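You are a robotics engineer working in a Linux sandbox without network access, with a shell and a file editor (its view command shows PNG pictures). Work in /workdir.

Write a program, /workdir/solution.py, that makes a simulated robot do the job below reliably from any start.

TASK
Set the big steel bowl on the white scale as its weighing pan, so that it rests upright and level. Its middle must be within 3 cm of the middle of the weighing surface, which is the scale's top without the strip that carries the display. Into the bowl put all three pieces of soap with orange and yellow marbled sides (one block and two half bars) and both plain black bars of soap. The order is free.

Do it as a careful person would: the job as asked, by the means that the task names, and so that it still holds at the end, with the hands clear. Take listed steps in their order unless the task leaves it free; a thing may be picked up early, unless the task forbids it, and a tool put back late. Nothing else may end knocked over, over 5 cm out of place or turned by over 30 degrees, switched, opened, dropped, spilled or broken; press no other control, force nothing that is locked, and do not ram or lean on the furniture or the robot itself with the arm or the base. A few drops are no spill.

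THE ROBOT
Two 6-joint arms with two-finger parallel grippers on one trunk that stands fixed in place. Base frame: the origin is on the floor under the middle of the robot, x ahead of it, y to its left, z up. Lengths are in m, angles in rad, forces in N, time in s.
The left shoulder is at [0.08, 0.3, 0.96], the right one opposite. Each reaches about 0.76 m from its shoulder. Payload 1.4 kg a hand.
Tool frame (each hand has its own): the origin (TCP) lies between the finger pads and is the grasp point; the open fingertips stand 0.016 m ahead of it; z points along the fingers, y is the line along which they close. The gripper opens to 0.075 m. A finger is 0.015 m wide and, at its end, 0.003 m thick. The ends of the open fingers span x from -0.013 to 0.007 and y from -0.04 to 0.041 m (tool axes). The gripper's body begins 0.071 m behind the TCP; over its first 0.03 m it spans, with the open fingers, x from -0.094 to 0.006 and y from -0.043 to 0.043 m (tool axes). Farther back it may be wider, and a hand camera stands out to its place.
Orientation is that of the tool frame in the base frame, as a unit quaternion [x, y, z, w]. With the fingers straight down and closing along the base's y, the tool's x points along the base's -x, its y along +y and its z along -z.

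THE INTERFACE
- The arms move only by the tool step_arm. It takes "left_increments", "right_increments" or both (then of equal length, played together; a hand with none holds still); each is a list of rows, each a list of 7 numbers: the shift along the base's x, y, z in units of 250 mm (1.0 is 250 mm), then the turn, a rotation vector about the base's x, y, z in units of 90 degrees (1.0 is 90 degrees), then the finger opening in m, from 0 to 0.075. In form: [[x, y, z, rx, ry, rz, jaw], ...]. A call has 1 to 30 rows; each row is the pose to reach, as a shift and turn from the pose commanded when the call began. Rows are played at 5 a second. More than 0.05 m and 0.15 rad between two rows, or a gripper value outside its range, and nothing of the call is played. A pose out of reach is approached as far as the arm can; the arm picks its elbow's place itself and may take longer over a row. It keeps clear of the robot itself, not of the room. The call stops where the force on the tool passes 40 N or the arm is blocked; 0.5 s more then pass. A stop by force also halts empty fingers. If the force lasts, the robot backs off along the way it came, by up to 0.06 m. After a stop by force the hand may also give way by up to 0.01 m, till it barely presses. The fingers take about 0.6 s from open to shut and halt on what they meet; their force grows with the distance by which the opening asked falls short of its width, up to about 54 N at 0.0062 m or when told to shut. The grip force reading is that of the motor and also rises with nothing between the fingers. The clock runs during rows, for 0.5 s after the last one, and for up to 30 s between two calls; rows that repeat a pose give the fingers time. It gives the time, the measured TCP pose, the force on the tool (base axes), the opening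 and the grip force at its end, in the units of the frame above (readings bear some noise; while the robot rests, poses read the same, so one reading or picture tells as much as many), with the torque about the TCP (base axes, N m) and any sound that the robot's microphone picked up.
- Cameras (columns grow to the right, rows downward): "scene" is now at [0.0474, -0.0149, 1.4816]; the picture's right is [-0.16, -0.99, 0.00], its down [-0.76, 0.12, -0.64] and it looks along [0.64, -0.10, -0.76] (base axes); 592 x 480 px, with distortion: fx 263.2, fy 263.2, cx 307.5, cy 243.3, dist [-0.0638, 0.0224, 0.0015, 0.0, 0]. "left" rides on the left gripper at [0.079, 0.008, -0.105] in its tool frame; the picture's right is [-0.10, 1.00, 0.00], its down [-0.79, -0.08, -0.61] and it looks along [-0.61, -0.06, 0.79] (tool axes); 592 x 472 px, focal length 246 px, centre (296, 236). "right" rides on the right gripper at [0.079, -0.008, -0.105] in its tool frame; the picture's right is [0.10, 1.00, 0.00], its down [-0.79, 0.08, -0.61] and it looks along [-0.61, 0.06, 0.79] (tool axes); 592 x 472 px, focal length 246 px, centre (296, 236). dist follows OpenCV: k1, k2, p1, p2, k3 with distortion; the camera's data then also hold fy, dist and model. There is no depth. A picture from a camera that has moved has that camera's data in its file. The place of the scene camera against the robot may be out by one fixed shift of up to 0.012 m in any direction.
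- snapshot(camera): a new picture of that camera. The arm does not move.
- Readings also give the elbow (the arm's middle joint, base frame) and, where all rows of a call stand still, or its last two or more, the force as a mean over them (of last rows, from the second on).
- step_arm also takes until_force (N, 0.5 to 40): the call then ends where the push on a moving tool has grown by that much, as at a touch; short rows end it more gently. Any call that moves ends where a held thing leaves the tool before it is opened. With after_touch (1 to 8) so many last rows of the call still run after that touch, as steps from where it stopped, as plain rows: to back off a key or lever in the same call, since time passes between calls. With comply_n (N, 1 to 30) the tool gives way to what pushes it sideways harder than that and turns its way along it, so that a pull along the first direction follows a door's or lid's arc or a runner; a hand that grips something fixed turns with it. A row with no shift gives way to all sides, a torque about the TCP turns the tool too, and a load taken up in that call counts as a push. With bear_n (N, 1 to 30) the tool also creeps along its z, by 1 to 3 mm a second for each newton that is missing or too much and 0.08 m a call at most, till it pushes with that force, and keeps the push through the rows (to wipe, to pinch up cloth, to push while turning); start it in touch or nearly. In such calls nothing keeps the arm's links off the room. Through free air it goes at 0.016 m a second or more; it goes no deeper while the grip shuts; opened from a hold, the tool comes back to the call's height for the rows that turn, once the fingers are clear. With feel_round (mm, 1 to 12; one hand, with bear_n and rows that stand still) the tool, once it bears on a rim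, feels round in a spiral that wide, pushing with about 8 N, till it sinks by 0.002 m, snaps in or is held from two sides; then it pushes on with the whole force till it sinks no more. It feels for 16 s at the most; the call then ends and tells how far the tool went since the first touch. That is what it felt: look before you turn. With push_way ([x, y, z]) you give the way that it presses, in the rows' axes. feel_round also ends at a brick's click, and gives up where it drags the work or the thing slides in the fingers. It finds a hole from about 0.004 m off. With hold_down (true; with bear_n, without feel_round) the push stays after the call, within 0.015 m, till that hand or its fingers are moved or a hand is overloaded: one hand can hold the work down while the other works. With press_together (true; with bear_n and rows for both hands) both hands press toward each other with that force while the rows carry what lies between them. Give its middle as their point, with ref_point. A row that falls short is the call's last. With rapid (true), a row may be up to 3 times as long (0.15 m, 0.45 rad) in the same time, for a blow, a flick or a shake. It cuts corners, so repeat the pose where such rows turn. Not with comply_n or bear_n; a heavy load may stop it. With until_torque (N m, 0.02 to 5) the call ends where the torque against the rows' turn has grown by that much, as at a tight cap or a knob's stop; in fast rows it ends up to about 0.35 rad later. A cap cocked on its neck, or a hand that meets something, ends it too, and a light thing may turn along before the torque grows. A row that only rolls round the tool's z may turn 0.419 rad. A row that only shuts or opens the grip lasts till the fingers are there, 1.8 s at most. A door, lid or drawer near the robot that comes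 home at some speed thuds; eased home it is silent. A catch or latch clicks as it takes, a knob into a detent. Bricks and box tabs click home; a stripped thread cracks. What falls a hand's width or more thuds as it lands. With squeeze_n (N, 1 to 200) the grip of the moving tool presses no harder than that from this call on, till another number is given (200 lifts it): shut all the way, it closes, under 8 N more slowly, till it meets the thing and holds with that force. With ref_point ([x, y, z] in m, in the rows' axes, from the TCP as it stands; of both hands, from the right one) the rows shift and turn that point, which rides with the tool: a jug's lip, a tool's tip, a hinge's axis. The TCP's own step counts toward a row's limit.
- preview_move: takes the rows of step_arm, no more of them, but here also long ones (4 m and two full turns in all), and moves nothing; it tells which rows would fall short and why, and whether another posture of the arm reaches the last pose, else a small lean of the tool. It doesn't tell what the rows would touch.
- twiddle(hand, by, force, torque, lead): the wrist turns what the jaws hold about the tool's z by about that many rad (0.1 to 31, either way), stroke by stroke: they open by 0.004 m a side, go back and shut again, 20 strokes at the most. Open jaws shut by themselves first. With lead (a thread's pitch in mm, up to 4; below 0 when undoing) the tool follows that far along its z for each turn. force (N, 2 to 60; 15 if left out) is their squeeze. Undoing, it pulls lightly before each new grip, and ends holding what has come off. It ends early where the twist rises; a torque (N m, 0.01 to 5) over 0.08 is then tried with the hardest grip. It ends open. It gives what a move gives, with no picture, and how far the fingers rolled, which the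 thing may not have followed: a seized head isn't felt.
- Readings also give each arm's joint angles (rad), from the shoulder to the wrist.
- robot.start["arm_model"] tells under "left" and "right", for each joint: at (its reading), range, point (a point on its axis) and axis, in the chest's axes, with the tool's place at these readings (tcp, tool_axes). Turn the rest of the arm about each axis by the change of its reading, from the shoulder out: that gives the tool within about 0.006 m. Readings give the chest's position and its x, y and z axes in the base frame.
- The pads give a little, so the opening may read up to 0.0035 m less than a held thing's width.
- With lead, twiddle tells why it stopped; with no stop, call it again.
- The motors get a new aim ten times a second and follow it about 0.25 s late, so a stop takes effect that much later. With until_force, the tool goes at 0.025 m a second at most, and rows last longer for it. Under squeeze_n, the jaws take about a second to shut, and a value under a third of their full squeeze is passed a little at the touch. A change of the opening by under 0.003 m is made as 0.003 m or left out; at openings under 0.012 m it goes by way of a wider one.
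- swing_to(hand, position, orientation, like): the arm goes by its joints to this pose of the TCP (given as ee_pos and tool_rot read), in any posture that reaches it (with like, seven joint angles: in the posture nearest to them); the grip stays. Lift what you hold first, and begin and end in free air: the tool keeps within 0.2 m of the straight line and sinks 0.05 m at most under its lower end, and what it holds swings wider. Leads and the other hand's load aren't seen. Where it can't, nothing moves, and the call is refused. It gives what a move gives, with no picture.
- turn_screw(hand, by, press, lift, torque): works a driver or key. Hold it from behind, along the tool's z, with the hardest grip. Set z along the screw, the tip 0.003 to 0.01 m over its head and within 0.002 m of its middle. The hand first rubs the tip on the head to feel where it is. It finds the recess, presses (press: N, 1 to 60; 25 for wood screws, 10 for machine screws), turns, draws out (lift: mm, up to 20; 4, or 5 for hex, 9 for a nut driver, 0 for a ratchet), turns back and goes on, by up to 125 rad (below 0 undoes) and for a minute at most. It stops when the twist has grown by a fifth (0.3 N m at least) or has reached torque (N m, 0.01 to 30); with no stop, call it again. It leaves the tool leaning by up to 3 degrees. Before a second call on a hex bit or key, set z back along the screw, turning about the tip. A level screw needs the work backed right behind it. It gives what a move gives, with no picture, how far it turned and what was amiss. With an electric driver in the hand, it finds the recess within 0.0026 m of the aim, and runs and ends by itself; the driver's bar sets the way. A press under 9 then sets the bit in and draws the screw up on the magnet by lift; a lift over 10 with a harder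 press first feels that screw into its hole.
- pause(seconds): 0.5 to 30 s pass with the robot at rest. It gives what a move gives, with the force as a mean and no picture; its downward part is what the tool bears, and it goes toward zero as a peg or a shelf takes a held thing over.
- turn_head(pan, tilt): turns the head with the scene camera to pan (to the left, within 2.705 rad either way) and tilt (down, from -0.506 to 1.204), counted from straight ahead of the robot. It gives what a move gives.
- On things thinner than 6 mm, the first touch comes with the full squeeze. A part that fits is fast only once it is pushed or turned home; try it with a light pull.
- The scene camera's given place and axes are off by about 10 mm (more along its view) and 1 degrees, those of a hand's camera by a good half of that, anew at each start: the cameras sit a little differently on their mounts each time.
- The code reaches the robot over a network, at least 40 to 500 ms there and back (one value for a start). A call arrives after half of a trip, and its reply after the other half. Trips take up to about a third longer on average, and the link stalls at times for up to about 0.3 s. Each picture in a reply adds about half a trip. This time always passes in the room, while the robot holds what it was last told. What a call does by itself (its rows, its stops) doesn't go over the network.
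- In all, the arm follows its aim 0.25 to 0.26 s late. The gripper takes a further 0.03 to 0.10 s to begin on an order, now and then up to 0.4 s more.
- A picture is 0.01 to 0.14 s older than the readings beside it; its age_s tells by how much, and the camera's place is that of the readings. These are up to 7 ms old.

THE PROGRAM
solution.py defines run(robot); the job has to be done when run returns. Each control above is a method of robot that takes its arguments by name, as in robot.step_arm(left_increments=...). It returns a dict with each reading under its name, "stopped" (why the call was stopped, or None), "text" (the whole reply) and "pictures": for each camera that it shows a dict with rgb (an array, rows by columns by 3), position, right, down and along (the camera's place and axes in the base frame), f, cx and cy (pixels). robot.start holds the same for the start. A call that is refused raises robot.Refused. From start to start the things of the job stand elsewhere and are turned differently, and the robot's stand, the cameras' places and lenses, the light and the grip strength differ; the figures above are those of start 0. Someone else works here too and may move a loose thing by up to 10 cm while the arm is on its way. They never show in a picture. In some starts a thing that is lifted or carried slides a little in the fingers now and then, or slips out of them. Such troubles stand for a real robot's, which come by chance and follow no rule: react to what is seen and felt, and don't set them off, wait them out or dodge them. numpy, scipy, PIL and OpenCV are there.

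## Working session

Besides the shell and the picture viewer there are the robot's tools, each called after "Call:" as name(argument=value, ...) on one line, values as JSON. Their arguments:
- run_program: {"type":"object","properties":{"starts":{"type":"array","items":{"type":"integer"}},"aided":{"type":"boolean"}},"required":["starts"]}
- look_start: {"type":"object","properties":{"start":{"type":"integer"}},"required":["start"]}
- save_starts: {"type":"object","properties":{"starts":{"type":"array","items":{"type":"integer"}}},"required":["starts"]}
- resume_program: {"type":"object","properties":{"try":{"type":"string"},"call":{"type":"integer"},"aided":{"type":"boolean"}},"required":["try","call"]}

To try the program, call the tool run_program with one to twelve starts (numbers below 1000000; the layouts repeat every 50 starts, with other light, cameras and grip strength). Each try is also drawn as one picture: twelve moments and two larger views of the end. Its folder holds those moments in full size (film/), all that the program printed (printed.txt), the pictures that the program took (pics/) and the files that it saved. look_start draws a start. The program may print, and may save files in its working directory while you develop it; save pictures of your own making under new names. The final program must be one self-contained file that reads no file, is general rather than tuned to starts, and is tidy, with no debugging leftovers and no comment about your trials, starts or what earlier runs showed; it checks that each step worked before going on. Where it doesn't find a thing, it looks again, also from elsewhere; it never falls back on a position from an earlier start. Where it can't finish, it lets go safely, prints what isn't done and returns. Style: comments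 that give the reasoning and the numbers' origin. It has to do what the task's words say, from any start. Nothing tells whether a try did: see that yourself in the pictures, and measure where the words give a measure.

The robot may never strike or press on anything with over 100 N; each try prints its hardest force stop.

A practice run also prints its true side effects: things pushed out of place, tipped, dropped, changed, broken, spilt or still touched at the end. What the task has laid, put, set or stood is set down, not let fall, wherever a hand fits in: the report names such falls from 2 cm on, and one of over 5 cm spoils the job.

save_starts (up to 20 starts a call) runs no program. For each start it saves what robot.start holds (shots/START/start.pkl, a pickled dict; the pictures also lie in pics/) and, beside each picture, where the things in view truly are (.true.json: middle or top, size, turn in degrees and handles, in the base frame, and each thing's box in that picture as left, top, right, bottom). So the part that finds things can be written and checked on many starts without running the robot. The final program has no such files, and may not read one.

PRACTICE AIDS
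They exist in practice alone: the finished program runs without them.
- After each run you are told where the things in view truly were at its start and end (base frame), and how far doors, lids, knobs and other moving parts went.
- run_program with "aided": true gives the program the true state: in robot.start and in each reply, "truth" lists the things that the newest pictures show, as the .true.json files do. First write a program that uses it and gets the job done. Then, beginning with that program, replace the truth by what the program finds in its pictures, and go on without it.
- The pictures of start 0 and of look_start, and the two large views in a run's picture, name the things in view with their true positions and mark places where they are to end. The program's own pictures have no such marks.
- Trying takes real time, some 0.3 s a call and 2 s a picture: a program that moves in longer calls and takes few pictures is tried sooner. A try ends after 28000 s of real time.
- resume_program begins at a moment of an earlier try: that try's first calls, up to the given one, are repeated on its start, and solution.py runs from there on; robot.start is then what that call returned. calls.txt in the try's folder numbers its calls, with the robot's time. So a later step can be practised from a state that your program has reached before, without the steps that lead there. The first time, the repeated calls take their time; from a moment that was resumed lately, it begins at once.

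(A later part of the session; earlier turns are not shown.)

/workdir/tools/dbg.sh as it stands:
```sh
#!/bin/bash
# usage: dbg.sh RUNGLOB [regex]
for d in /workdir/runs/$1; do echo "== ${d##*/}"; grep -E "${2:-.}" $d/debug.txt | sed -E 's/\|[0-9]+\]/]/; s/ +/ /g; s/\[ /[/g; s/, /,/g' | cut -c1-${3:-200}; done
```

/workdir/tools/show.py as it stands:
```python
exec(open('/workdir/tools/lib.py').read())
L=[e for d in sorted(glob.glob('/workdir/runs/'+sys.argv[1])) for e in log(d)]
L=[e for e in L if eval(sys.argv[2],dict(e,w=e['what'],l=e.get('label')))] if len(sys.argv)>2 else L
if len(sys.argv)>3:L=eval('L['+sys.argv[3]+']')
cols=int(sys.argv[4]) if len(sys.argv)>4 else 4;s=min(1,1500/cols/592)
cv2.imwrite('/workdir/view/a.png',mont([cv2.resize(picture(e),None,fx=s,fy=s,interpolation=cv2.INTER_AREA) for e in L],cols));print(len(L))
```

Call:
run_program(starts=[81,82,83,84,85,86,87,88,89,100], aided=true)

```text
start 81: the program ran to its end; ended at 478 s after 308 calls; force stops 0; side effects: none; picture: runs/032_start81/film.png
truly, at the start (base frame, m): steel mixing bowl middle [0.514, -0.378, 0.922], turned -86.0 degrees; kitchen scale pan top [0.512, -0.13, 0.878], turned 90.0 degrees; marbled soap half bar middle [0.446, 0.16, 0.916], turned -90.0 degrees; marbled soap half bar middle [0.445, 0.159, 0.879], turned -90.0 degrees; marbled soap bar middle [0.431, 0.261, 0.904], turned -147.0 degrees; tar soap bar middle [0.49, 0.017, 0.9], turned -90.0 degrees; tar soap bar middle [0.486, 0.011, 0.873], turned -90.0 degrees; clay soap bar middle [0.508, 0.314, 0.893], turned -90.0 degrees; plain soap bar middle [0.527, 0.191, 0.873], turned -90.0 degrees; plain soap bar middle [0.527, 0.19, 0.9], turned -90.0 degrees; clay soap bar middle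 [0.53, 0.314, 0.893], turned -90.0 degrees; plain soap bar middle [0.529, 0.173, 0.929], turned -90.0 degrees; rose soap bar middle [0.552, 0.315, 0.893], turned -90.0 degrees; rose soap bar middle [0.572, 0.314, 0.892], turned -90.0 degrees; sage soap bar middle [0.595, 0.21, 0.893], turned -90.0 degrees; rose soap bar middle [0.595, 0.314, 0.892], turned -90.0 degrees
truly, at the end (base frame, m): steel mixing bowl middle [0.512, -0.12, 0.94], turned -87.0 degrees; marbled soap half bar middle [0.497, -0.162, 0.914], turned 160.0 degrees; marbled soap bar middle [0.513, -0.124, 0.901], turned -134.0 degrees; tar soap bar middle [0.505, -0.104, 0.938], turned -47.0 degrees; tar soap bar middle [0.515, -0.096, 0.967], turned -40.0 degrees; clay soap bar middle [0.508, 0.314, 0.893], turned -90.0 degrees; clay soap bar middle [0.53, 0.314, 0.893], turned -90.0 degrees; rose soap bar middle [0.552, 0.315, 0.893], turned -90.0 degrees; rose soap bar middle [0.572, 0.314, 0.892], turned -90.0 degrees; rose soap bar middle [0.595, 0.314, 0.892], turned -90.0 degrees; plain soap bar middle [0.529, 0.177, 0.929], turned -92.0 degrees; plain soap bar middle [0.527, 0.191, 0.9], turned -90.0 degrees; rose soap bar middle [0.621, 0.315, 0.893], turned -90.0 degrees
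truly, parts that move: press lever turns from 0 (shut) to 90 (open) degrees: -0 at the start, -0 to -0 on the way, -0 at the end; press ram slides from 0 (shut) to 38 (open) mm: -0 at the start, -0 to -0 on the way, -0 at the end; kitchen scale tare button slides from 0 (shut) to 2 (open) mm: -0 at the start, -0 to -0 on the way, -0 at the end
Looking again, because the marbled block is not where it was seen.
The bowl stands on the scale with all five pieces of soap in it.

start 82: the program ran to its end; ended at 405 s after 283 calls; force stops 0; side effects: none; picture: runs/032_start82/film.png
truly, at the start (base frame, m): steel mixing bowl middle [0.59, -0.321, 0.922], turned 89.0 degrees; kitchen scale pan top [0.562, -0.08, 0.878], turned 90.0 degrees; marbled soap half bar middle [0.496, 0.21, 0.916], turned -90.0 degrees; marbled soap half bar middle [0.495, 0.209, 0.879], turned -90.0 degrees; marbled soap bar middle [0.489, 0.304, 0.904], turned -17.0 degrees; tar soap bar middle [0.54, 0.067, 0.9], turned -90.0 degrees; tar soap bar middle [0.536, 0.061, 0.873], turned -90.0 degrees; clay soap bar middle [0.558, 0.364, 0.893], turned -90.0 degrees; plain soap bar middle [0.577, 0.241, 0.873], turned -90.0 degrees; plain soap bar middle [0.577, 0.24, 0.9], turned -90.0 degrees; clay soap bar middle [0.58, 0.364, 0.893], turned -90.0 degrees; plain soap bar middle [0.579, 0.223, 0.929], turned -90.0 degrees; rose soap bar middle [0.602, 0.365, 0.893], turned -90.0 degrees; rose soap bar middle [0.622, 0.364, 0.892], turned -90.0 degrees; sage soap bar middle [0.645, 0.26, 0.893], turned -90.0 degrees; rose soap bar middle [0.645, 0.364, 0.892], turned -90.0 degrees
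truly, at the end (base frame, m): steel mixing bowl middle [0.564, -0.07, 0.94], turned 89.0 degrees; marbled soap half bar middle [0.546, -0.087, 0.9], turned 154.0 degrees; marbled soap half bar middle [0.583, -0.042, 0.911], turned 156.0 degrees; marbled soap bar middle [0.563, -0.063, 0.904], turned -134.0 degrees; tar soap bar middle [0.552, -0.067, 0.94], turned -43.0 degrees; tar soap bar middle [0.6, -0.028, 0.938], turned -47.0 degrees; clay soap bar middle [0.558, 0.364, 0.893], turned -90.0 degrees; clay soap bar middle [0.58, 0.364, 0.893], turned -90.0 degrees; rose soap bar middle [0.602, 0.365, 0.893], turned -90.0 degrees; rose soap bar middle [0.622, 0.364, 0.892], turned -90.0 degrees
truly, parts that move: press lever turns from 0 (shut) to 90 (open) degrees: -0 at the start, -0 to -0 on the way, -0 at the end; press ram slides from 0 (shut) to 38 (open) mm: -0 at the start, -0 to -0 on the way, -0 at the end; kitchen scale tare button slides from 0 (shut) to 2 (open) mm: -0 at the start, -0 to -0 on the way, -0 at the end
The bowl stands on the scale with all five pieces of soap in it.

start 83: the program ran to its end; ended at 397 s after 263 calls; force stops 0; side effects: none; picture: runs/032_start83/film.png
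truly, at the start (base frame, m): steel mixing bowl middle [0.579, -0.359, 0.922], turned -10.0 degrees; kitchen scale pan top [0.562, -0.08, 0.878], turned 90.0 degrees; marbled soap half bar middle [0.496, 0.21, 0.916], turned -90.0 degrees; marbled soap half bar middle [0.495, 0.209, 0.879], turned -90.0 degrees; marbled soap bar middle [0.481, 0.366, 0.904], turned 114.0 degrees; tar soap bar middle [0.54, 0.067, 0.9], turned -90.0 degrees; tar soap bar middle [0.536, 0.061, 0.873], turned -90.0 degrees; clay soap bar middle [0.558, 0.364, 0.893], turned -90.0 degrees; plain soap bar middle [0.577, 0.241, 0.873], turned -90.0 degrees; plain soap bar middle [0.577, 0.24, 0.9], turned -90.0 degrees; clay soap bar middle [0.58, 0.364, 0.893], turned -90.0 degrees; plain soap bar middle [0.579, 0.223, 0.929], turned -90.0 degrees; rose soap bar middle [0.602, 0.365, 0.893], turned -90.0 degrees; rose soap bar middle [0.622, 0.364, 0.892], turned -90.0 degrees; sage soap bar middle [0.645, 0.26, 0.893], turned -90.0 degrees; rose soap bar middle [0.645, 0.364, 0.892], turned -90.0 degrees
truly, at the end (base frame, m): steel mixing bowl middle [0.564, -0.074, 0.94], turned -10.0 degrees; marbled soap half bar middle [0.539, -0.1, 0.908], turned 168.0 degrees; marbled soap bar middle [0.563, -0.071, 0.901], turned -126.0 degrees; tar soap bar middle [0.55, -0.071, 0.94], turned -45.0 degrees; tar soap bar middle [0.566, -0.043, 0.958], turned -33.0 degrees; clay soap bar middle [0.558, 0.364, 0.893], turned -90.0 degrees; clay soap bar middle [0.58, 0.364, 0.893], turned -90.0 degrees; rose soap bar middle [0.602, 0.365, 0.893], turned -90.0 degrees; rose soap bar middle [0.622, 0.364, 0.892], turned -90.0 degrees
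truly, parts that move: press lever turns from 0 (shut) to 90 (open) degrees: -0 at the start, -0 to -0 on the way, -0 at the end; press ram slides from 0 (shut) to 38 (open) mm: -0 at the start, -0 to -0 on the way, -0 at the end; kitchen scale tare button slides from 0 (shut) to 2 (open) mm: -0 at the start, -0 to -0 on the way, -0 at the end
The bowl stands on the scale with all five pieces of soap in it.

start 84: the program ran to its end; ended at 450 s after 293 calls; force stops 0; side effects: none; picture: runs/032_start84/film.png
truly, at the start (base frame, m): steel mixing bowl middle [0.641, -0.394, 0.922], turned -89.0 degrees; kitchen scale pan top [0.612, -0.13, 0.878], turned 90.0 degrees; marbled soap half bar middle [0.546, 0.16, 0.916], turned -90.0 degrees; marbled soap half bar middle [0.545, 0.159, 0.879], turned -90.0 degrees; marbled soap bar middle [0.538, 0.314, 0.904], turned -138.0 degrees; tar soap bar middle [0.59, 0.017, 0.9], turned -90.0 degrees; tar soap bar middle [0.586, 0.011, 0.873], turned -90.0 degrees; clay soap bar middle [0.608, 0.314, 0.893], turned -90.0 degrees; clay soap bar middle [0.63, 0.314, 0.893], turned -90.0 degrees; plain soap bar middle [0.627, 0.191, 0.873], turned -90.0 degrees; rose soap bar middle [0.652, 0.315, 0.893], turned -90.0 degrees; plain soap bar middle [0.627, 0.19, 0.9], turned -90.0 degrees; plain soap bar middle [0.629, 0.173, 0.929], turned -90.0 degrees; rose soap bar middle [0.672, 0.314, 0.892], turned -90.0 degrees; rose soap bar middle [0.695, 0.314, 0.892], turned -90.0 degrees; sage soap bar middle [0.695, 0.21, 0.893], turned -90.0 degrees
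truly, at the end (base frame, m): steel mixing bowl middle [0.595, -0.125, 0.94], turned -68.0 degrees; marbled soap half bar middle [0.618, -0.109, 0.905], turned 136.0 degrees; marbled soap half bar middle [0.564, -0.153, 0.914], turned 136.0 degrees; marbled soap bar middle [0.589, -0.127, 0.901], turned -154.0 degrees; tar soap bar middle [0.608, -0.106, 0.939], turned -46.0 degrees; tar soap bar middle [0.577, -0.118, 0.958], turned -44.0 degrees; clay soap bar middle [0.608, 0.314, 0.893], turned -90.0 degrees
truly, parts that move: press lever turns from 0 (shut) to 90 (open) degrees: -0 at the start, -0 to -0 on the way, -0 at the end; press ram slides from 0 (shut) to 38 (open) mm: -0 at the start, -0 to -0 on the way, -0 at the end; kitchen scale tare button slides from 0 (shut) to 2 (open) mm: -0 at the start, -0 to -0 on the way, -0 at the end
The bowl stands on the scale with all five pieces of soap in it.

start 85: the program ran to its end; ended at 451 s after 290 calls; force stops 0; side effects: marbled soap bar was let fall 2 cm into its place; picture: runs/032_start85/film.png
truly, at the start (base frame, m): steel mixing bowl middle [0.614, -0.387, 0.922], turned 92.0 degrees; kitchen scale pan top [0.612, -0.08, 0.878], turned 90.0 degrees; marbled soap half bar middle [0.546, 0.21, 0.916], turned -90.0 degrees; marbled soap half bar middle [0.545, 0.209, 0.879], turned -90.0 degrees; marbled soap bar middle [0.538, 0.328, 0.904], turned 95.0 degrees; tar soap bar middle [0.59, 0.067, 0.9], turned -90.0 degrees; tar soap bar middle [0.586, 0.061, 0.873], turned -90.0 degrees; clay soap bar middle [0.608, 0.364, 0.893], turned -90.0 degrees; plain soap bar middle [0.627, 0.241, 0.873], turned -90.0 degrees; plain soap bar middle [0.627, 0.24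, 0.9], turned -90.0 degrees; clay soap bar middle [0.63, 0.364, 0.893], turned -90.0 degrees; plain soap bar middle [0.629, 0.223, 0.929], turned -90.0 degrees; rose soap bar middle [0.652, 0.365, 0.893], turned -90.0 degrees; rose soap bar middle [0.672, 0.364, 0.892], turned -90.0 degrees; sage soap bar middle [0.695, 0.26, 0.893], turned -90.0 degrees; rose soap bar middle [0.695, 0.364, 0.892], turned -90.0 degrees
truly, at the end (base frame, m): steel mixing bowl middle [0.603, -0.071, 0.94], turned 91.0 degrees; marbled soap half bar middle [0.584, -0.091, 0.903], turned 157.0 degrees; marbled soap half bar middle [0.63, -0.041, 0.916], turned 158.0 degrees; marbled soap bar middle [0.606, -0.065, 0.901], turned -132.0 degrees; tar soap bar middle [0.603, -0.067, 0.943], turned -35.0 degrees; tar soap bar middle [0.58, -0.074, 0.966], turned -43.0 degrees; clay soap bar middle [0.608, 0.364, 0.893], turned -90.0 degrees; clay soap bar middle [0.63, 0.364, 0.893], turned -90.0 degrees; rose soap bar middle [0.652, 0.365, 0.893], turned -90.0 degrees
truly, parts that move: press lever turns from 0 (shut) to 90 (open) degrees: -0 at the start, -0 to -0 on the way, -0 at the end; press ram slides from 0 (shut) to 38 (open) mm: -0 at the start, -0 to -0 on the way, -0 at the end; kitchen scale tare button slides from 0 (shut) to 2 (open) mm: -0 at the start, -0 to -0 on the way, -0 at the end
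The bowl stands on the scale with all five pieces of soap in it.

start 86: the program ran to its end; ended at 478 s after 316 calls; force stops 0; side effects: none; picture: runs/032_start86/film.png
truly, at the start (base frame, m): steel mixing bowl middle [0.573, -0.456, 0.922], turned -173.0 degrees; kitchen scale pan top [0.562, -0.13, 0.878], turned 90.0 degrees; marbled soap half bar middle [0.496, 0.16, 0.916], turned -90.0 degrees; marbled soap half bar middle [0.495, 0.159, 0.879], turned -90.0 degrees; marbled soap bar middle [0.499, 0.328, 0.904], turned 17.0 degrees; tar soap bar middle [0.54, 0.017, 0.9], turned -90.0 degrees; tar soap bar middle [0.536, 0.011, 0.873], turned -90.0 degrees; clay soap bar middle [0.558, 0.314, 0.893], turned -90.0 degrees; clay soap bar middle [0.58, 0.314, 0.893], turned -90.0 degrees; plain soap bar middle [0.577, 0.191, 0.873], turned -90.0 degrees; plain soap bar middle [0.577, 0.19, 0.9], turned -90.0 degrees; rose soap bar middle [0.602, 0.315, 0.893], turned -90.0 degrees; plain soap bar middle [0.579, 0.173, 0.929], turned -90.0 degrees; rose soap bar middle [0.622, 0.314, 0.892], turned -90.0 degrees; rose soap bar middle [0.645, 0.314, 0.892], turned -90.0 degrees; sage soap bar middle [0.645, 0.21, 0.893], turned -90.0 degrees
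truly, at the end (base frame, m): steel mixing bowl middle [0.551, -0.117, 0.94], turned -167.0 degrees; marbled soap half bar middle [0.565, -0.101, 0.9], turned 159.0 degrees; marbled soap half bar middle [0.516, -0.149, 0.921], turned 160.0 degrees; marbled soap bar middle [0.545, -0.131, 0.904], turned -125.0 degrees; tar soap bar middle [0.549, -0.111, 0.936], turned -37.0 degrees; tar soap bar middle [0.539, -0.115, 0.964], turned -44.0 degrees; clay soap bar middle [0.558, 0.314, 0.893], turned -90.0 degrees; clay soap bar middle [0.58, 0.314, 0.893], turned -90.0 degrees; rose soap bar middle [0.602, 0.315, 0.893], turned -90.0 degrees; rose soap bar middle [0.622, 0.314, 0.892], turned -90.0 degrees
truly, parts that move: press lever turns from 0 (shut) to 90 (open) degrees: -0 at the start, -0 to -0 on the way, -0 at the end; press ram slides from 0 (shut) to 38 (open) mm: -0 at the start, -0 to -0 on the way, -0 at the end; kitchen scale tare button slides from 0 (shut) to 2 (open) mm: -0 at the start, -0 to -0 on the way, -0 at the end
The bowl stands on the scale with all five pieces of soap in it.

start 87: the program ran to its end; ended at 513 s after 306 calls; force stops 0; side effects: marbled soap half bar was let fall 3 cm into its place; picture: runs/032_start87/film.png
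truly, at the start (base frame, m): steel mixing bowl middle [0.599, -0.35, 0.922], turned 175.0 degrees; kitchen scale pan top [0.612, -0.08, 0.878], turned 90.0 degrees; marbled soap half bar middle [0.546, 0.21, 0.916], turned -90.0 degrees; marbled soap half bar middle [0.545, 0.209, 0.879], turned -90.0 degrees; marbled soap bar middle [0.524, 0.337, 0.904], turned -47.0 degrees; tar soap bar middle [0.59, 0.067, 0.9], turned -90.0 degrees; tar soap bar middle [0.586, 0.061, 0.873], turned -90.0 degrees; clay soap bar middle [0.608, 0.364, 0.893], turned -90.0 degrees; plain soap bar middle [0.627, 0.241, 0.873], turned -90.0 degrees; plain soap bar middle [0.627, 0.24, 0.9], turned -90.0 degrees; clay soap bar middle [0.63, 0.364, 0.893], turned -90.0 degrees; plain soap bar middle [0.629, 0.223, 0.929], turned -90.0 degrees; rose soap bar middle [0.652, 0.365, 0.893], turned -90.0 degrees; rose soap bar middle [0.672, 0.364, 0.892], turned -90.0 degrees; sage soap bar middle [0.695, 0.26, 0.893], turned -90.0 degrees; rose soap bar middle [0.695, 0.364, 0.892], turned -90.0 degrees
truly, at the end (base frame, m): steel mixing bowl middle [0.594, -0.077, 0.94], turned -171.0 degrees; marbled soap half bar middle [0.607, -0.058, 0.902], turned 162.0 degrees; marbled soap half bar middle [0.575, -0.119, 0.917], turned 162.0 degrees; marbled soap bar middle [0.585, -0.077, 0.902], turned 52.0 degrees; tar soap bar middle [0.6, -0.077, 0.939], turned -33.0 degrees; tar soap bar middle [0.577, -0.078, 0.964], turned -39.0 degrees; clay soap bar middle [0.608, 0.364, 0.893], turned -90.0 degrees; clay soap bar middle [0.63, 0.364, 0.893], turned -90.0 degrees
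truly, parts that move: press lever turns from 0 (shut) to 90 (open) degrees: -0 at the start, -0 to -0 on the way, -0 at the end; press ram slides from 0 (shut) to 38 (open) mm: -0 at the start, -0 to -0 on the way, -0 at the end; kitchen scale tare button slides from 0 (shut) to 2 (open) mm: -0 at the start, -0 to -0 on the way, -0 at the end
Looking again, because the bowl is not where it was seen.
The bowl stands on the scale with all five pieces of soap in it.

start 88: the program ran to its end; ended at 420 s after 285 calls; force stops 0; side effects: none; picture: runs/032_start88/film.png
truly, at the start (base frame, m): steel mixing bowl middle [0.576, -0.316, 0.922], turned 4.0 degrees; kitchen scale pan top [0.562, -0.03, 0.878], turned 90.0 degrees; marbled soap half bar middle [0.496, 0.26, 0.916], turned -90.0 degrees; marbled soap half bar middle [0.495, 0.259, 0.879], turned -90.0 degrees; marbled soap bar middle [0.475, 0.395, 0.904], turned 97.0 degrees; tar soap bar middle [0.54, 0.117, 0.9], turned -90.0 degrees; tar soap bar middle [0.536, 0.111, 0.873], turned -90.0 degrees; plain soap bar middle [0.577, 0.291, 0.873], turned -90.0 degrees; plain soap bar middle [0.577, 0.29, 0.9], turned -90.0 degrees; clay soap bar middle [0.558, 0.414, 0.893], turned -90.0 degrees; plain soap bar middle [0.579, 0.273, 0.929], turned -90.0 degrees; clay soap bar middle [0.58, 0.414, 0.893], turned -90.0 degrees; rose soap bar middle [0.602, 0.415, 0.893], turned -90.0 degrees; rose soap bar middle [0.622, 0.414, 0.892], turned -90.0 degrees; sage soap bar middle [0.645, 0.31, 0.893], turned -90.0 degrees; charcoal soap bar middle [0.629, 0.199, 0.893], turned -90.0 degrees
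truly, at the end (base frame, m): steel mixing bowl middle [0.557, -0.03, 0.94], turned 4.0 degrees; marbled soap half bar middle [0.536, -0.053, 0.905], turned 164.0 degrees; marbled soap half bar middle [0.585, 0.002, 0.915], turned 159.0 degrees; marbled soap bar middle [0.556, -0.025, 0.901], turned -125.0 degrees; tar soap bar middle [0.544, -0.028, 0.937], turned -46.0 degrees; tar soap bar middle [0.541, -0.017, 0.965], turned -32.0 degrees; clay soap bar middle [0.558, 0.414, 0.893], turned -90.0 degrees; clay soap bar middle [0.58, 0.414, 0.893], turned -90.0 degrees; rose soap bar middle [0.602, 0.415, 0.893], turned -90.0 degrees; plain soap bar middle [0.579, 0.273, 0.929], turned -90.0 degrees; plain soap bar middle [0.577, 0.29, 0.9], turned -90.0 degrees; rose soap bar middle [0.622, 0.414, 0.892], turned -90.0 degrees
truly, parts that move: press lever turns from 0 (shut) to 90 (open) degrees: -0 at the start, -0 to -0 on the way, -0 at the end; press ram slides from 0 (shut) to 38 (open) mm: -0 at the start, -0 to -0 on the way, -0 at the end; kitchen scale tare button slides from 0 (shut) to 2 (open) mm: -0 at the start, -0 to -0 on the way, -0 at the end
The bowl stands on the scale with all five pieces of soap in it.

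start 89: the program ran to its end; ended at 1886 s after 483 calls; force stops 0; side effects: marbled soap half bar was let fall 2 cm into its place; picture: runs/032_start89/film.png
truly, at the start (base frame, m): steel mixing bowl middle [0.601, -0.381, 0.922], turned 0.0 degrees; kitchen scale pan top [0.612, -0.08, 0.878], turned 90.0 degrees; marbled soap half bar middle [0.546, 0.21, 0.916], turned -90.0 degrees; marbled soap half bar middle [0.545, 0.209, 0.879], turned -90.0 degrees; marbled soap bar middle [0.553, 0.379, 0.904], turned -162.0 degrees; tar soap bar middle [0.59, 0.067, 0.9], turned -90.0 degrees; tar soap bar middle [0.586, 0.061, 0.873], turned -90.0 degrees; clay soap bar middle [0.608, 0.364, 0.893], turned -90.0 degrees; plain soap bar middle [0.627, 0.241, 0.873], turned -90.0 degrees; plain soap bar middle [0.627, 0.24, 0.9], turned -90.0 degrees; clay soap bar middle [0.63, 0.364, 0.893], turned -90.0 degrees; plain soap bar middle [0.629, 0.223, 0.929], turned -90.0 degrees; rose soap bar middle [0.652, 0.365, 0.893], turned -90.0 degrees; rose soap bar middle [0.672, 0.364, 0.892], turned -90.0 degrees; sage soap bar middle [0.695, 0.26, 0.893], turned -90.0 degrees; rose soap bar middle [0.695, 0.364, 0.892], turned -90.0 degrees
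truly, at the end (base frame, m): steel mixing bowl middle [0.607, -0.083, 0.94], turned 13.0 degrees; marbled soap half bar middle [0.568, -0.074, 0.942], turned -21.0 degrees; tar soap bar middle [0.619, -0.043, 0.933], turned -24.0 degrees; tar soap bar middle [0.569, -0.121, 0.955], turned -25.0 degrees; clay soap bar middle [0.608, 0.364, 0.893], turned -90.0 degrees
truly, parts that move: press lever turns from 0 (shut) to 90 (open) degrees: -0 at the start, -0 to -0 on the way, -0 at the end; press ram slides from 0 (shut) to 38 (open) mm: -0 at the start, -0 to -0 on the way, -0 at the end; kitchen scale tare button slides from 0 (shut) to 2 (open) mm: -0 at the start, -0 to -0 on the way, -0 at the end; desk fan vanes turns from 0 (shut) to 180 (open) degrees: 0 at the start, 0 to 0 on the way, 0 at the end; desk fan speed dial turns from 0 (shut) to 120 (open) degrees: 0 at the start, 0 to 0 on the way, 0 at the end
Looking again, because the marbled half bar is not where it was seen.
Looking again, because no more of the soap is in sight.
Looking again, because no more of the soap is in sight.
Looking again, because no more of the soap is in sight.
Looking again, because no more of the soap is in sight.
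Looking again, because no more of the soap is in sight.
Looking again, because no more of the soap is in sight.
Not done: 1 x marbled half bar not known to be in the bowl.

start 100: the program ran to its end; ended at 818 s after 404 calls; force stops 0; side effects: tar soap was dropped, not set down; marbled soap bar was let fall 2 cm into its place; tar soap bar was let fall 6 cm into its place; picture: runs/032_start100/film.png
truly, at the start (base frame, m): steel mixing bowl middle [0.596, -0.368, 0.922], turned 3.0 degrees; kitchen scale pan top [0.612, -0.08, 0.878], turned 90.0 degrees; marbled soap half bar middle [0.546, 0.21, 0.916], turned -90.0 degrees; marbled soap half bar middle [0.545, 0.209, 0.879], turned -90.0 degrees; marbled soap bar middle [0.539, 0.356, 0.904], turned 81.0 degrees; tar soap bar middle [0.59, 0.067, 0.9], turned -90.0 degrees; tar soap bar middle [0.586, 0.061, 0.873], turned -90.0 degrees; clay soap bar middle [0.608, 0.364, 0.893], turned -90.0 degrees; plain soap bar middle [0.627, 0.241, 0.873], turned -90.0 degrees; plain soap bar middle [0.627, 0.24, 0.9], turned -90.0 degrees; clay soap bar middle [0.63, 0.364, 0.893], turned -90.0 degrees; plain soap bar middle [0.629, 0.223, 0.929], turned -90.0 degrees; rose soap bar middle [0.652, 0.365, 0.893], turned -90.0 degrees; rose soap bar middle [0.672, 0.364, 0.892], turned -90.0 degrees; sage soap bar middle [0.695, 0.26, 0.893], turned -90.0 degrees; rose soap bar middle [0.695, 0.364, 0.892], turned -90.0 degrees
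truly, at the end (base frame, m): steel mixing bowl middle [0.603, -0.076, 0.94], turned 9.0 degrees; marbled soap half bar middle [0.587, -0.098, 0.903], turned 168.0 degrees; marbled soap half bar middle [0.629, -0.043, 0.917], turned 166.0 degrees; marbled soap bar middle [0.603, -0.069, 0.901], turned -121.0 degrees; tar soap bar middle [0.602, 0.136, 0.891], turned -59.0 degrees; tar soap bar middle [0.586, 0.061, 0.873], turned -89.0 degrees; clay soap bar middle [0.608, 0.364, 0.893], turned -90.0 degrees; clay soap bar middle [0.63, 0.364, 0.893], turned -90.0 degrees; rose soap bar middle [0.652, 0.365, 0.893], turned -90.0 degrees
truly, parts that move: press lever turns from 0 (shut) to 90 (open) degrees: -0 at the start, -0 to -0 on the way, -0 at the end; press ram slides from 0 (shut) to 38 (open) mm: -0 at the start, -0 to -0 on the way, -0 at the end; kitchen scale tare button slides from 0 (shut) to 2 (open) mm: -0 at the start, -0 to -0 on the way, -0 at the end
Looking again, because the marbled block is not where it was seen.
Looking again, because the load slipped out of the fingers.
Looking again, because the load slipped out of the fingers.
Looking again, because something is in the hand's way.
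Looking again, because something is in the hand's way.
Looking again, because something is in the hand's way.
Looking again, because the fingers shut to 0 mm instead of 58 mm.
Looking again, because something is in the hand's way.
Not done: 2 x black bar not known to be in the bowl.
```

```bash
cd /workdir && tools/dbg.sh 032_start89 "SETBACK|SURVEY|truth|GRIP|piece|peek|LAY|feel" 230 | sed -n '/SURVEY pile 1/,$p' | grep -v "piece 0\.[6-9][0-9]\[-\?[0-5] " | head -48
```

```text
[104] SURVEY pile 1 bowl [-1 -2 0] lack[-21,144,874]93/27 lack[-21,144,900]93/27 half[-66,288,879]73/37 half[-66,288,916]73/37
[104] GRIP marbled half bar rel [-7 -24 5] p[534 187 920] head 63 tilt 41 bank -9 w 22 50 at [-66 288 916] 73 0.0 back [-0.316 -0.314 0.895] cost 0.099
[116] peek took ('mar',[550,209,917],-98.0,11)
[117] LAY p[-62 -17 85] head -40 tilt 51 bank -20 mid [-40 -30 85] back [-0.275 0.434 0.858] cost 0.102
[135] feel 1 lags -1 -2 1 -2 0 -2 -2 -2 -2 -2 0 -1 side [1 0 0] above plan -15 range 14
[136] peek release ('mar',[-39,-39,72],159.0,22) believed [-36 -37 72] bowl ([609,-82,940],12.0,0)
[138] peek released ('mar',[-46,-39,42],125.0,45)
[150] SURVEY pile 1 bowl [-3 -2 0] lack[-21,144,874]93/27 lack[-21,144,900]93/27 half[-64,288,878]71/37
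[150] GRIP marbled half bar rel [-8 -24 5] p[536 188 883] head -107 tilt 15 bank 5 w 22 50 at [-64 288 878] 71 0.0 back [-0.15 -0.098 0.984] cost 0.096
[164] peek took ('mar',[544,209,880],-98.0,3)
[166] LAY p[-34 -8 102] head -16 tilt 58 bank -24 mid [-42 -15 78] back [-0.244 0.176 0.954] cost 0.098
[182] feel 13 lags -3 -2 -3 -2 -3 0 3 6 10 side [5 -3 2] above plan 18 range 23
[183] peek release ('mar',[-48,-13,101],44.0,73) believed [-42 -17 97] bowl ([607,-83,940],13.0,0)
[185] peek released ('mar',[-45,-7,65],9.0,21)
[197] SURVEY pile 2 bowl [-3 -3 0] lack[-21,145,874]94/27 lack[-21,145,900]94/27
[197] GRIP black bar rel [-2 26 11] p[585 95 912] head -77 tilt 42 bank 4 w 58 75 at [-21 145 900] 94 0.0 back [-0.196 0.611 0.767] cost 0.095
[201] GRIP black bar rel [0 25 11] p[587 93 911] head -77 tilt 43 bank 5 w 58 75 at [-21 145 900] 89 0.0 back [-0.187 0.446 0.875] cost 0.108
[217] peek took ('tar',[595,66,901],-78.0,2)
[219] LAY p[-31 42 100] head -35 tilt 49 bank -0 mid [-14 22 88] back [-0.4 0.281 0.873] cost 0.089
[237] feel 10 lags 0 -2 0 -1 -2 1 2 3 5 9 side [7 -5 5] above plan 6 range 29
[238] peek release ('tar',[-5,21,100],-36.0,8) believed [-9 18 99] bowl ([607,-83,940],13.0,0)
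[240] peek released ('mar',[-43,-2,64],-10.0,22)
[252] SURVEY pile 3 bowl [-2 -3 0] lack[-23,141,874]92/27
[252] GRIP black bar rel [-1 20 9] p[584 85 883] head -78 tilt 42 bank 3 w 58 75 at [-23 141 874] 92 0.0 back [-0.138 0.394 0.909] cost 0.132
[256] GRIP black bar rel [0 21 10] p[584 86 883] head -78 tilt 42 bank 4 w 58 75 at [-23 141 874] 90 0.0 back [-0.148 0.389 0.909] cost 0.135
[270] peek took ('tar',[589,61,874],-81.0,2)
[272] LAY p[-50 -23 116] head -34 tilt 58 bank 0 mid [-34 -39 109] back [-0.369 0.251 0.895] cost 0.112
[296] feel 11 lags 5 6 5 7 6 6 5 5 4 4 3 4 5 10 13 17 side [6 -4 3] above plan -4 range 40
[297] peek release ('tar',[-27,-42,110],-35.0,17) believed [-24 -46 112] bowl ([607,-83,940],13.0,0)
[299] peek released ('tar',[-38,-38,77],-25.0,47)
[311] SURVEY pile 4 bowl [-2 -3 0] 
[326] GRIP marbled half bar rel [-3 -5 36] p[580 326 944] head -66 tilt 36 bank 14 w 22 50 at [-24 407 908] 59 67.6 back [-0.39 -0.318 0.864] cost 0.131
[330] piece 0.60[30 45 -24]27/43 0.83[-4 -3 5]8/9 0.83[-4 11 5]4/9 err [-9 9 3] [-1.2 -3.4 2.2]
[330] GRIP marbled half bar rel [0 -26 15] p[608 352 894] head 81 tilt 42 bank -14 w 22 36 at [0 454 878] 90 0.0 back [-0.259 -0.172 0.95 ] cost 0.295
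[333] piece 0.51[1 8 19]1 err [-3 8 5] [-0.6 -4. 1.8]
[333] SETBACK the marbled half bar is not where it was seen ['transfer','pick','sight_piece','accept'] [[592,336,985],[250,-498,1105]]
[343] SURVEY pile 4 bowl [-2 -4 0] 
[343] truth steb[607,-83,940](13,0) marh[568,-74,942](-21,32) tarr[619,-43,933](-24,18) tarr[569,-121,955](-25,47)
[360] SETBACK no more of the soap is in sight ['transfer','scout'] [[248,495,1100],[243,-498,1106]]
[368] SURVEY pile 4 bowl [-2 -3 0] 
[368] truth steb[607,-83,940](13,0) marh[568,-74,942](-21,32) tarr[619,-43,933](-24,18) tarr[569,-121,955](-25,47)
[385] SETBACK no more of the soap is in sight ['transfer','scout'] [[249,496,1099],[253,-500,1110]]
[393] SURVEY pile 4 bowl [-2 -3 0] 
[393] truth steb[607,-83,940](13,0) marh[568,-74,942](-21,32) tarr[619,-43,933](-24,18) tarr[569,-121,955](-25,47)
[410] SETBACK no more of the soap is in sight ['transfer','scout'] [[250,496,1100],[253,-501,1105]]
[418] SURVEY pile 4 bowl [-2 -4 0] 
[418] truth steb[607,-83,940](13,0) marh[568,-74,942](-21,32) tarr[619,-43,933](-24,18) tarr[569,-121,955](-25,47)
[434] SETBACK no more of the soap is in sight ['transfer','scout'] [[248,495,1101],[253,-501,1106]]
```

```bash
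cd /workdir && tools/dbg.sh 032_start100 "SETBACK|SURVEY|truth|GRIP|piece|peek|LAY|feel|miss|lift|width" 210 | sed -n '/SURVEY pile 3/,$p' | sed -E 's/truth steb.*marb\[[^ ]* /truth /' | head -75
```

```text
[223] SURVEY pile 3 bowl [-7 5 0] lack[-21,144,874]93/27 lack[-21,144,900]93/27
[223] GRIP black bar rel [-2 26 13] p[582 105 913] head -76 tilt 47 bank 0 w 58 75 at [-21 144 900] 93 0.0 back [-0.144 0.573 0.807] cost 0.076
[227] piece 0.77[-3 4 -3]-4 err [-5 10 -2] [1.8 -0.9 -0.5]
[227] GRIP black bar rel [0 27 12] p[583 105 913] head -76 tilt 48 bank 0 w 58 75 at [-21 144 900] 89 0.0 back [-0.119 0.463 0.878] cost 0.083
[229] piece 0.78[0 2 0]0 err [-5 10 -1] [1.7 -1.1 -0.4]
[231] piece 0.74[0 0 0]0 err [-6 10 -1] [1.6 -1. -0.5]
[233] piece 0.73[-1 -6 1]0 err [-5 12 -3] [1.6 -0.9 -0.5]
[241] peek took ('tar',[595,72,900],-76.0,0)
[241] lift [0 40 40] from edge 94
[242] SETBACK the load slipped out of the fingers ['transfer','pick','lift','move','_dropplay','play'] [[580,144,949],[251,-500,1105]]
[246] SURVEY pile 3 bowl [-7 2 0] lack[-22,175,874]99/27 lack[-22,175,900]99/27
[246] truth tarr[587,96,900](-76,0) tarr[586,61,873](-89,0)
[246] GRIP black bar rel [-3 19 11] p[579 129 911] head -75 tilt 41 bank 6 w 58 75 at [-22 175 900] 99 0.0 back [-0.164 0.261 0.951] cost 0.092
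[250] piece 0.98[-14 -3 -6]2 0.99[0 -6 -6]1 0.80[2 -2 -9]2/32 err [-17 17 -2] [1.7 -0.5 -1.9]
[250] GRIP black bar rel [-4 17 11] p[564 130 912] head -77 tilt 36 bank 6 w 58 75 at [-37 179 900] 102 0.0 back [-0.158 0.3 0.941] cost 0.088
[252] piece 0.93[0 -5 -3]0 err [-16 18 -2] [1.7 -0.4 -2.2]
[255] piece 0.89[2 -1 -1]1 err [-18 20 0] [1.7 -0.5 -1.6]
[260] piece 0.95[1 -1 1]1 err [-18 21 -1] [1.9 -0.5 -1.4]
[267] peek took ('tar',[587,96,901],-76.0,0)
[267] lift [0 4 40] from edge 78
[269] LAY p[-29 26 80] head -40 tilt 49 bank -0 mid [-15 12 72] back [-0.336 0.283 0.898] cost 0.076
[270] SETBACK the load slipped out of the fingers ['transfer','lay','travel','_dropplay','play'] [[576,162,1041],[251,-500,1105]]
[274] SURVEY pile 3 bowl [-7 2 0] lack[-23,130,874]89/27 lack[-4,218,889]115/27L
[274] truth tarr[602,136,891](-59,19) tarr[586,61,873](-89,0)
[274] GRIP black bar rel [0 20 13] p[582 84 886] head -79 tilt 53 bank 6 w 58 72 at [-23 130 874] 89 0.0 back [-0.129 0.075 0.989] cost 0.286
[274] GRIP black bar rel [6 -12 18] p[607 140 907] head -62 tilt 40 bank 5 w 58 75 at [-4 218 889] 115 21.8 back [-0.24 0.272 0.932] cost 0.162
[278] piece 0.76[-14 -6 -6]5/36 0.79[1 13 7]8/59 0.77[2 21 14]9/59 err [-14 17 0] [1.6 -1. -0.4]
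[278] GRIP black bar rel [-2 -5 32] p[571 158 944] head 72 tilt 22 bank -12 w 58 75 at [-32 230 913] 90 59.8 back [-0.221 0.444 0.868] cost 0.079
[281] piece 0.61[14 0 9]21/55 err [-29 16 -3] [2.2 -1.1 -1.2]
[286] move miss [4 2 0] lead [-1 0 7] slack -13
[287] piece 0.67[0 -5 5]1/52 err [-31 21 -3] [2.5 -0.6 -0.9]
[292] move miss [7 3 4] lead [-1 0 -4] slack -16
[292] SETBACK something is in the hand's way ['transfer','pick','approach'] [[555,157,969],[251,-500,1105]]
[297] SURVEY pile 3 bowl [-7 2 0] lack[-23,129,874]88/27 lack[-3,218,889]115/27L
[297] truth tarr[602,136,891](-59,19) tarr[586,61,873](-89,0)
[297] GRIP black bar rel [1 20 13] p[582 83 887] head -79 tilt 53 bank 7 w 58 75 at [-23 129 874] 88 0.0 back [-0.137 0.088 0.987] cost 0.266
[297] GRIP black bar rel [6 -12 19] p[607 140 907] head -62 tilt 41 bank 5 w 58 75 at [-3 218 889] 115 21.8 back [-0.244 0.278 0.929] cost 0.163
[301] piece 0.75[-15 -6 -7]5/36 0.79[-1 27 13]3/59 0.79[-1 28 13]4/59 err [-15 17 -1] [1.6 -0.6 -0.2]
[301] GRIP black bar rel [1 -5 32] p[569 170 951] head 61 tilt 26 bank -13 w 58 75 at [-36 241 919] 95 59.0 back [-0.166 0.698 0.696] cost 0.097
[304] piece 0.58[11 -12 -6]20/59 err [-26 27 0] [2.1 -0.1 -0.9]
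[307] piece 0.71[5 -2 0]4/55 err [-30 30 -2] [2.3 0.4 -0.7]
[313] piece 0.66[2 -2 0]2/55 err [-32 32 -2] [2.5 0.6 -0.7]
[318] move miss [6 2 3] lead [2 -1 8] slack -14
[318] SETBACK something is in the hand's way ['transfer','pick','approach'] [[553,171,958],[251,-500,1105]]
[322] SURVEY pile 3 bowl [-7 2 0] lack[-23,129,874]88/27 lack[-3,218,889]115/27L
[322] truth tarr[602,136,891](-59,19) tarr[586,61,873](-89,0)
[322] GRIP black bar rel [0 20 12] p[582 83 886] head -79 tilt 53 bank 6 w 58 75 at [-23 129 874] 88 0.0 back [-0.128 0.095 0.987] cost 0.266
[322] GRIP black bar rel [6 -12 18] p[607 140 907] head -62 tilt 40 bank 5 w 58 75 at [-3 218 889] 115 21.8 back [-0.238 0.27 0.933] cost 0.163
[326] piece 0.81[-13 -14 -10]3/49 0.81[-1 -11 -10]-3/49 0.77[-1 20 14]4/59 err [-14 17 0] [1.4 -0.8 -0.4]
[326] GRIP black bar rel [1 -7 31] p[570 169 951] head 61 tilt 26 bank -14 w 58 75 at [-35 241 920] 96 59.3 back [-0.201 0.55 0.811] cost 0.093
[329] piece 0.61[14 -11 3]23/59 err [-29 27 -5] [2.1 0. -0.9]
[335] piece 0.69[-1 -4 7]1/58 err [-30 31 -6] [2.5 0.4 -0.5]
[340] move miss [4 2 3] lead [1 1 7] slack -9
[341] piece 0.58[-4 -5 15]2/59 err [-30 32 -8] [2.6 0.2 -0.4]
[346] move miss [6 3 4] lead [1 0 6] slack -13
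[346] SETBACK something is in the hand's way ['transfer','pick','approach'] [[550,166,958],[251,-500,1105]]
[350] SURVEY pile 3 bowl [-7 2 0] lack[-23,129,874]88/27 lack[-3,218,889]115/27L
[350] truth tarr[602,136,891](-59,19) tarr[586,61,873](-89,0)
[350] GRIP black bar rel [0 21 12] p[582 84 885] head -79 tilt 52 bank 6 w 58 72 at [-23 129 874] 88 0.0 back [-0.13 0.089 0.988] cost 0.284
[350] GRIP black bar rel [6 -12 18] p[607 140 907] head -62 tilt 41 bank 5 w 58 75 at [-3 218 889] 115 21.8 back [-0.241 0.275 0.931] cost 0.163
[354] piece 0.76[-11 -14 -11]9/40 0.80[-5 15 16]-1/37 0.78[-1 25 13]5/59 err [-14 17 0] [1.5 -0.9 -0.2]
[354] GRIP black bar rel [0 -6 31] p[570 170 950] head 63 tilt 25 bank -13 w 58 75 at [-34 242 919] 95 59.6 back [-0.198 0.571 0.797] cost 0.091
[357] piece 0.59[9 -14 1]23/58 err [-25 29 2] [2.1 -0.7 -0.9]
[363] piece 0.62[4 -1 11]1/57 err [-30 30 -2] [2.5 -0.2 -0.7]
[368] move miss [5 2 2] lead [2 -1 -3] slack -11
[369] piece 0.57[-3 -6 15]2/57 err [-31 32 -6] [2.6 0.1 -0.6]
[374] move miss [5 2 3] lead [-1 -1 5] slack -14
[379] move miss [4 2 2] lead [1 -1 -5] slack -14
[381] SETBACK the fingers shut to 0 mm instead of 58 mm ['transfer','pick','take'] [[563,162,946],[251,-500,1105]]
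[385] SURVEY pile 3 bowl [-7 2 0] lack[-23,129,874]88/27 lack[-3,218,889]116/27L
[385] truth tarr[602,136,891](-59,19) tarr[586,61,873](-89,0)
[385] GRIP black bar rel [0 20 13] p[582 83 886] head -79 tilt 53 bank 6 w 58 75 at [-23 129 874] 88 0.0 back [-0.129 0.087 0.988] cost 0.267
[385] GRIP black bar rel [6 -13 19] p[607 139 908] head -61 tilt 42 bank 5 w 58 75 at [-3 218 889] 116 21.8 back [-0.251 0.287 0.924] cost 0.163
[388] piece 0.74[-12 -15 -12]5/42 0.78[-1 23 10]5/60 0.78[-1 23 10]5/60 err [-14 17 -1] [1.7 -0.8 -0.3]
[388] GRIP black bar rel [0 -4 32] p[570 171 948] head 64 tilt 25 bank -13 w 58 75 at [-35 241 916] 96 60.3 back [-0.202 0.539 0.818] cost 0.096
```

```bash
cd /workdir && python tools/show.py 032_start100 "call in (246,250,274,278,281,287)" ":" 3; tools/dbg.sh 032_start100 "!!|DROP" 260; sed -n '241,243p;268,271p' runs/032_start100/calls.txt
```

```text
6
== 032_start100
[242] !! stopped in row 6 (left hand): the held thing left the tool; the commanded pose is now the measured one ['stopped in row 6 (left hand): the held thing left the tool; the commanded pose is now the measured one']
[270] !! stopped in row 7 (left hand): the held thing left the tool; the commanded pose is now the measured one ['stopped in row 7 (left hand): the held thing left the tool; the commanded pose is now the measured one']
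241 384.5 s snapshot
242 387.0 s step_arm
243 389.2 s step_arm
268 449.4 s step_arm
269 450.2 s step_arm
270 454.6 s step_arm
271 456.2 s step_arm
```

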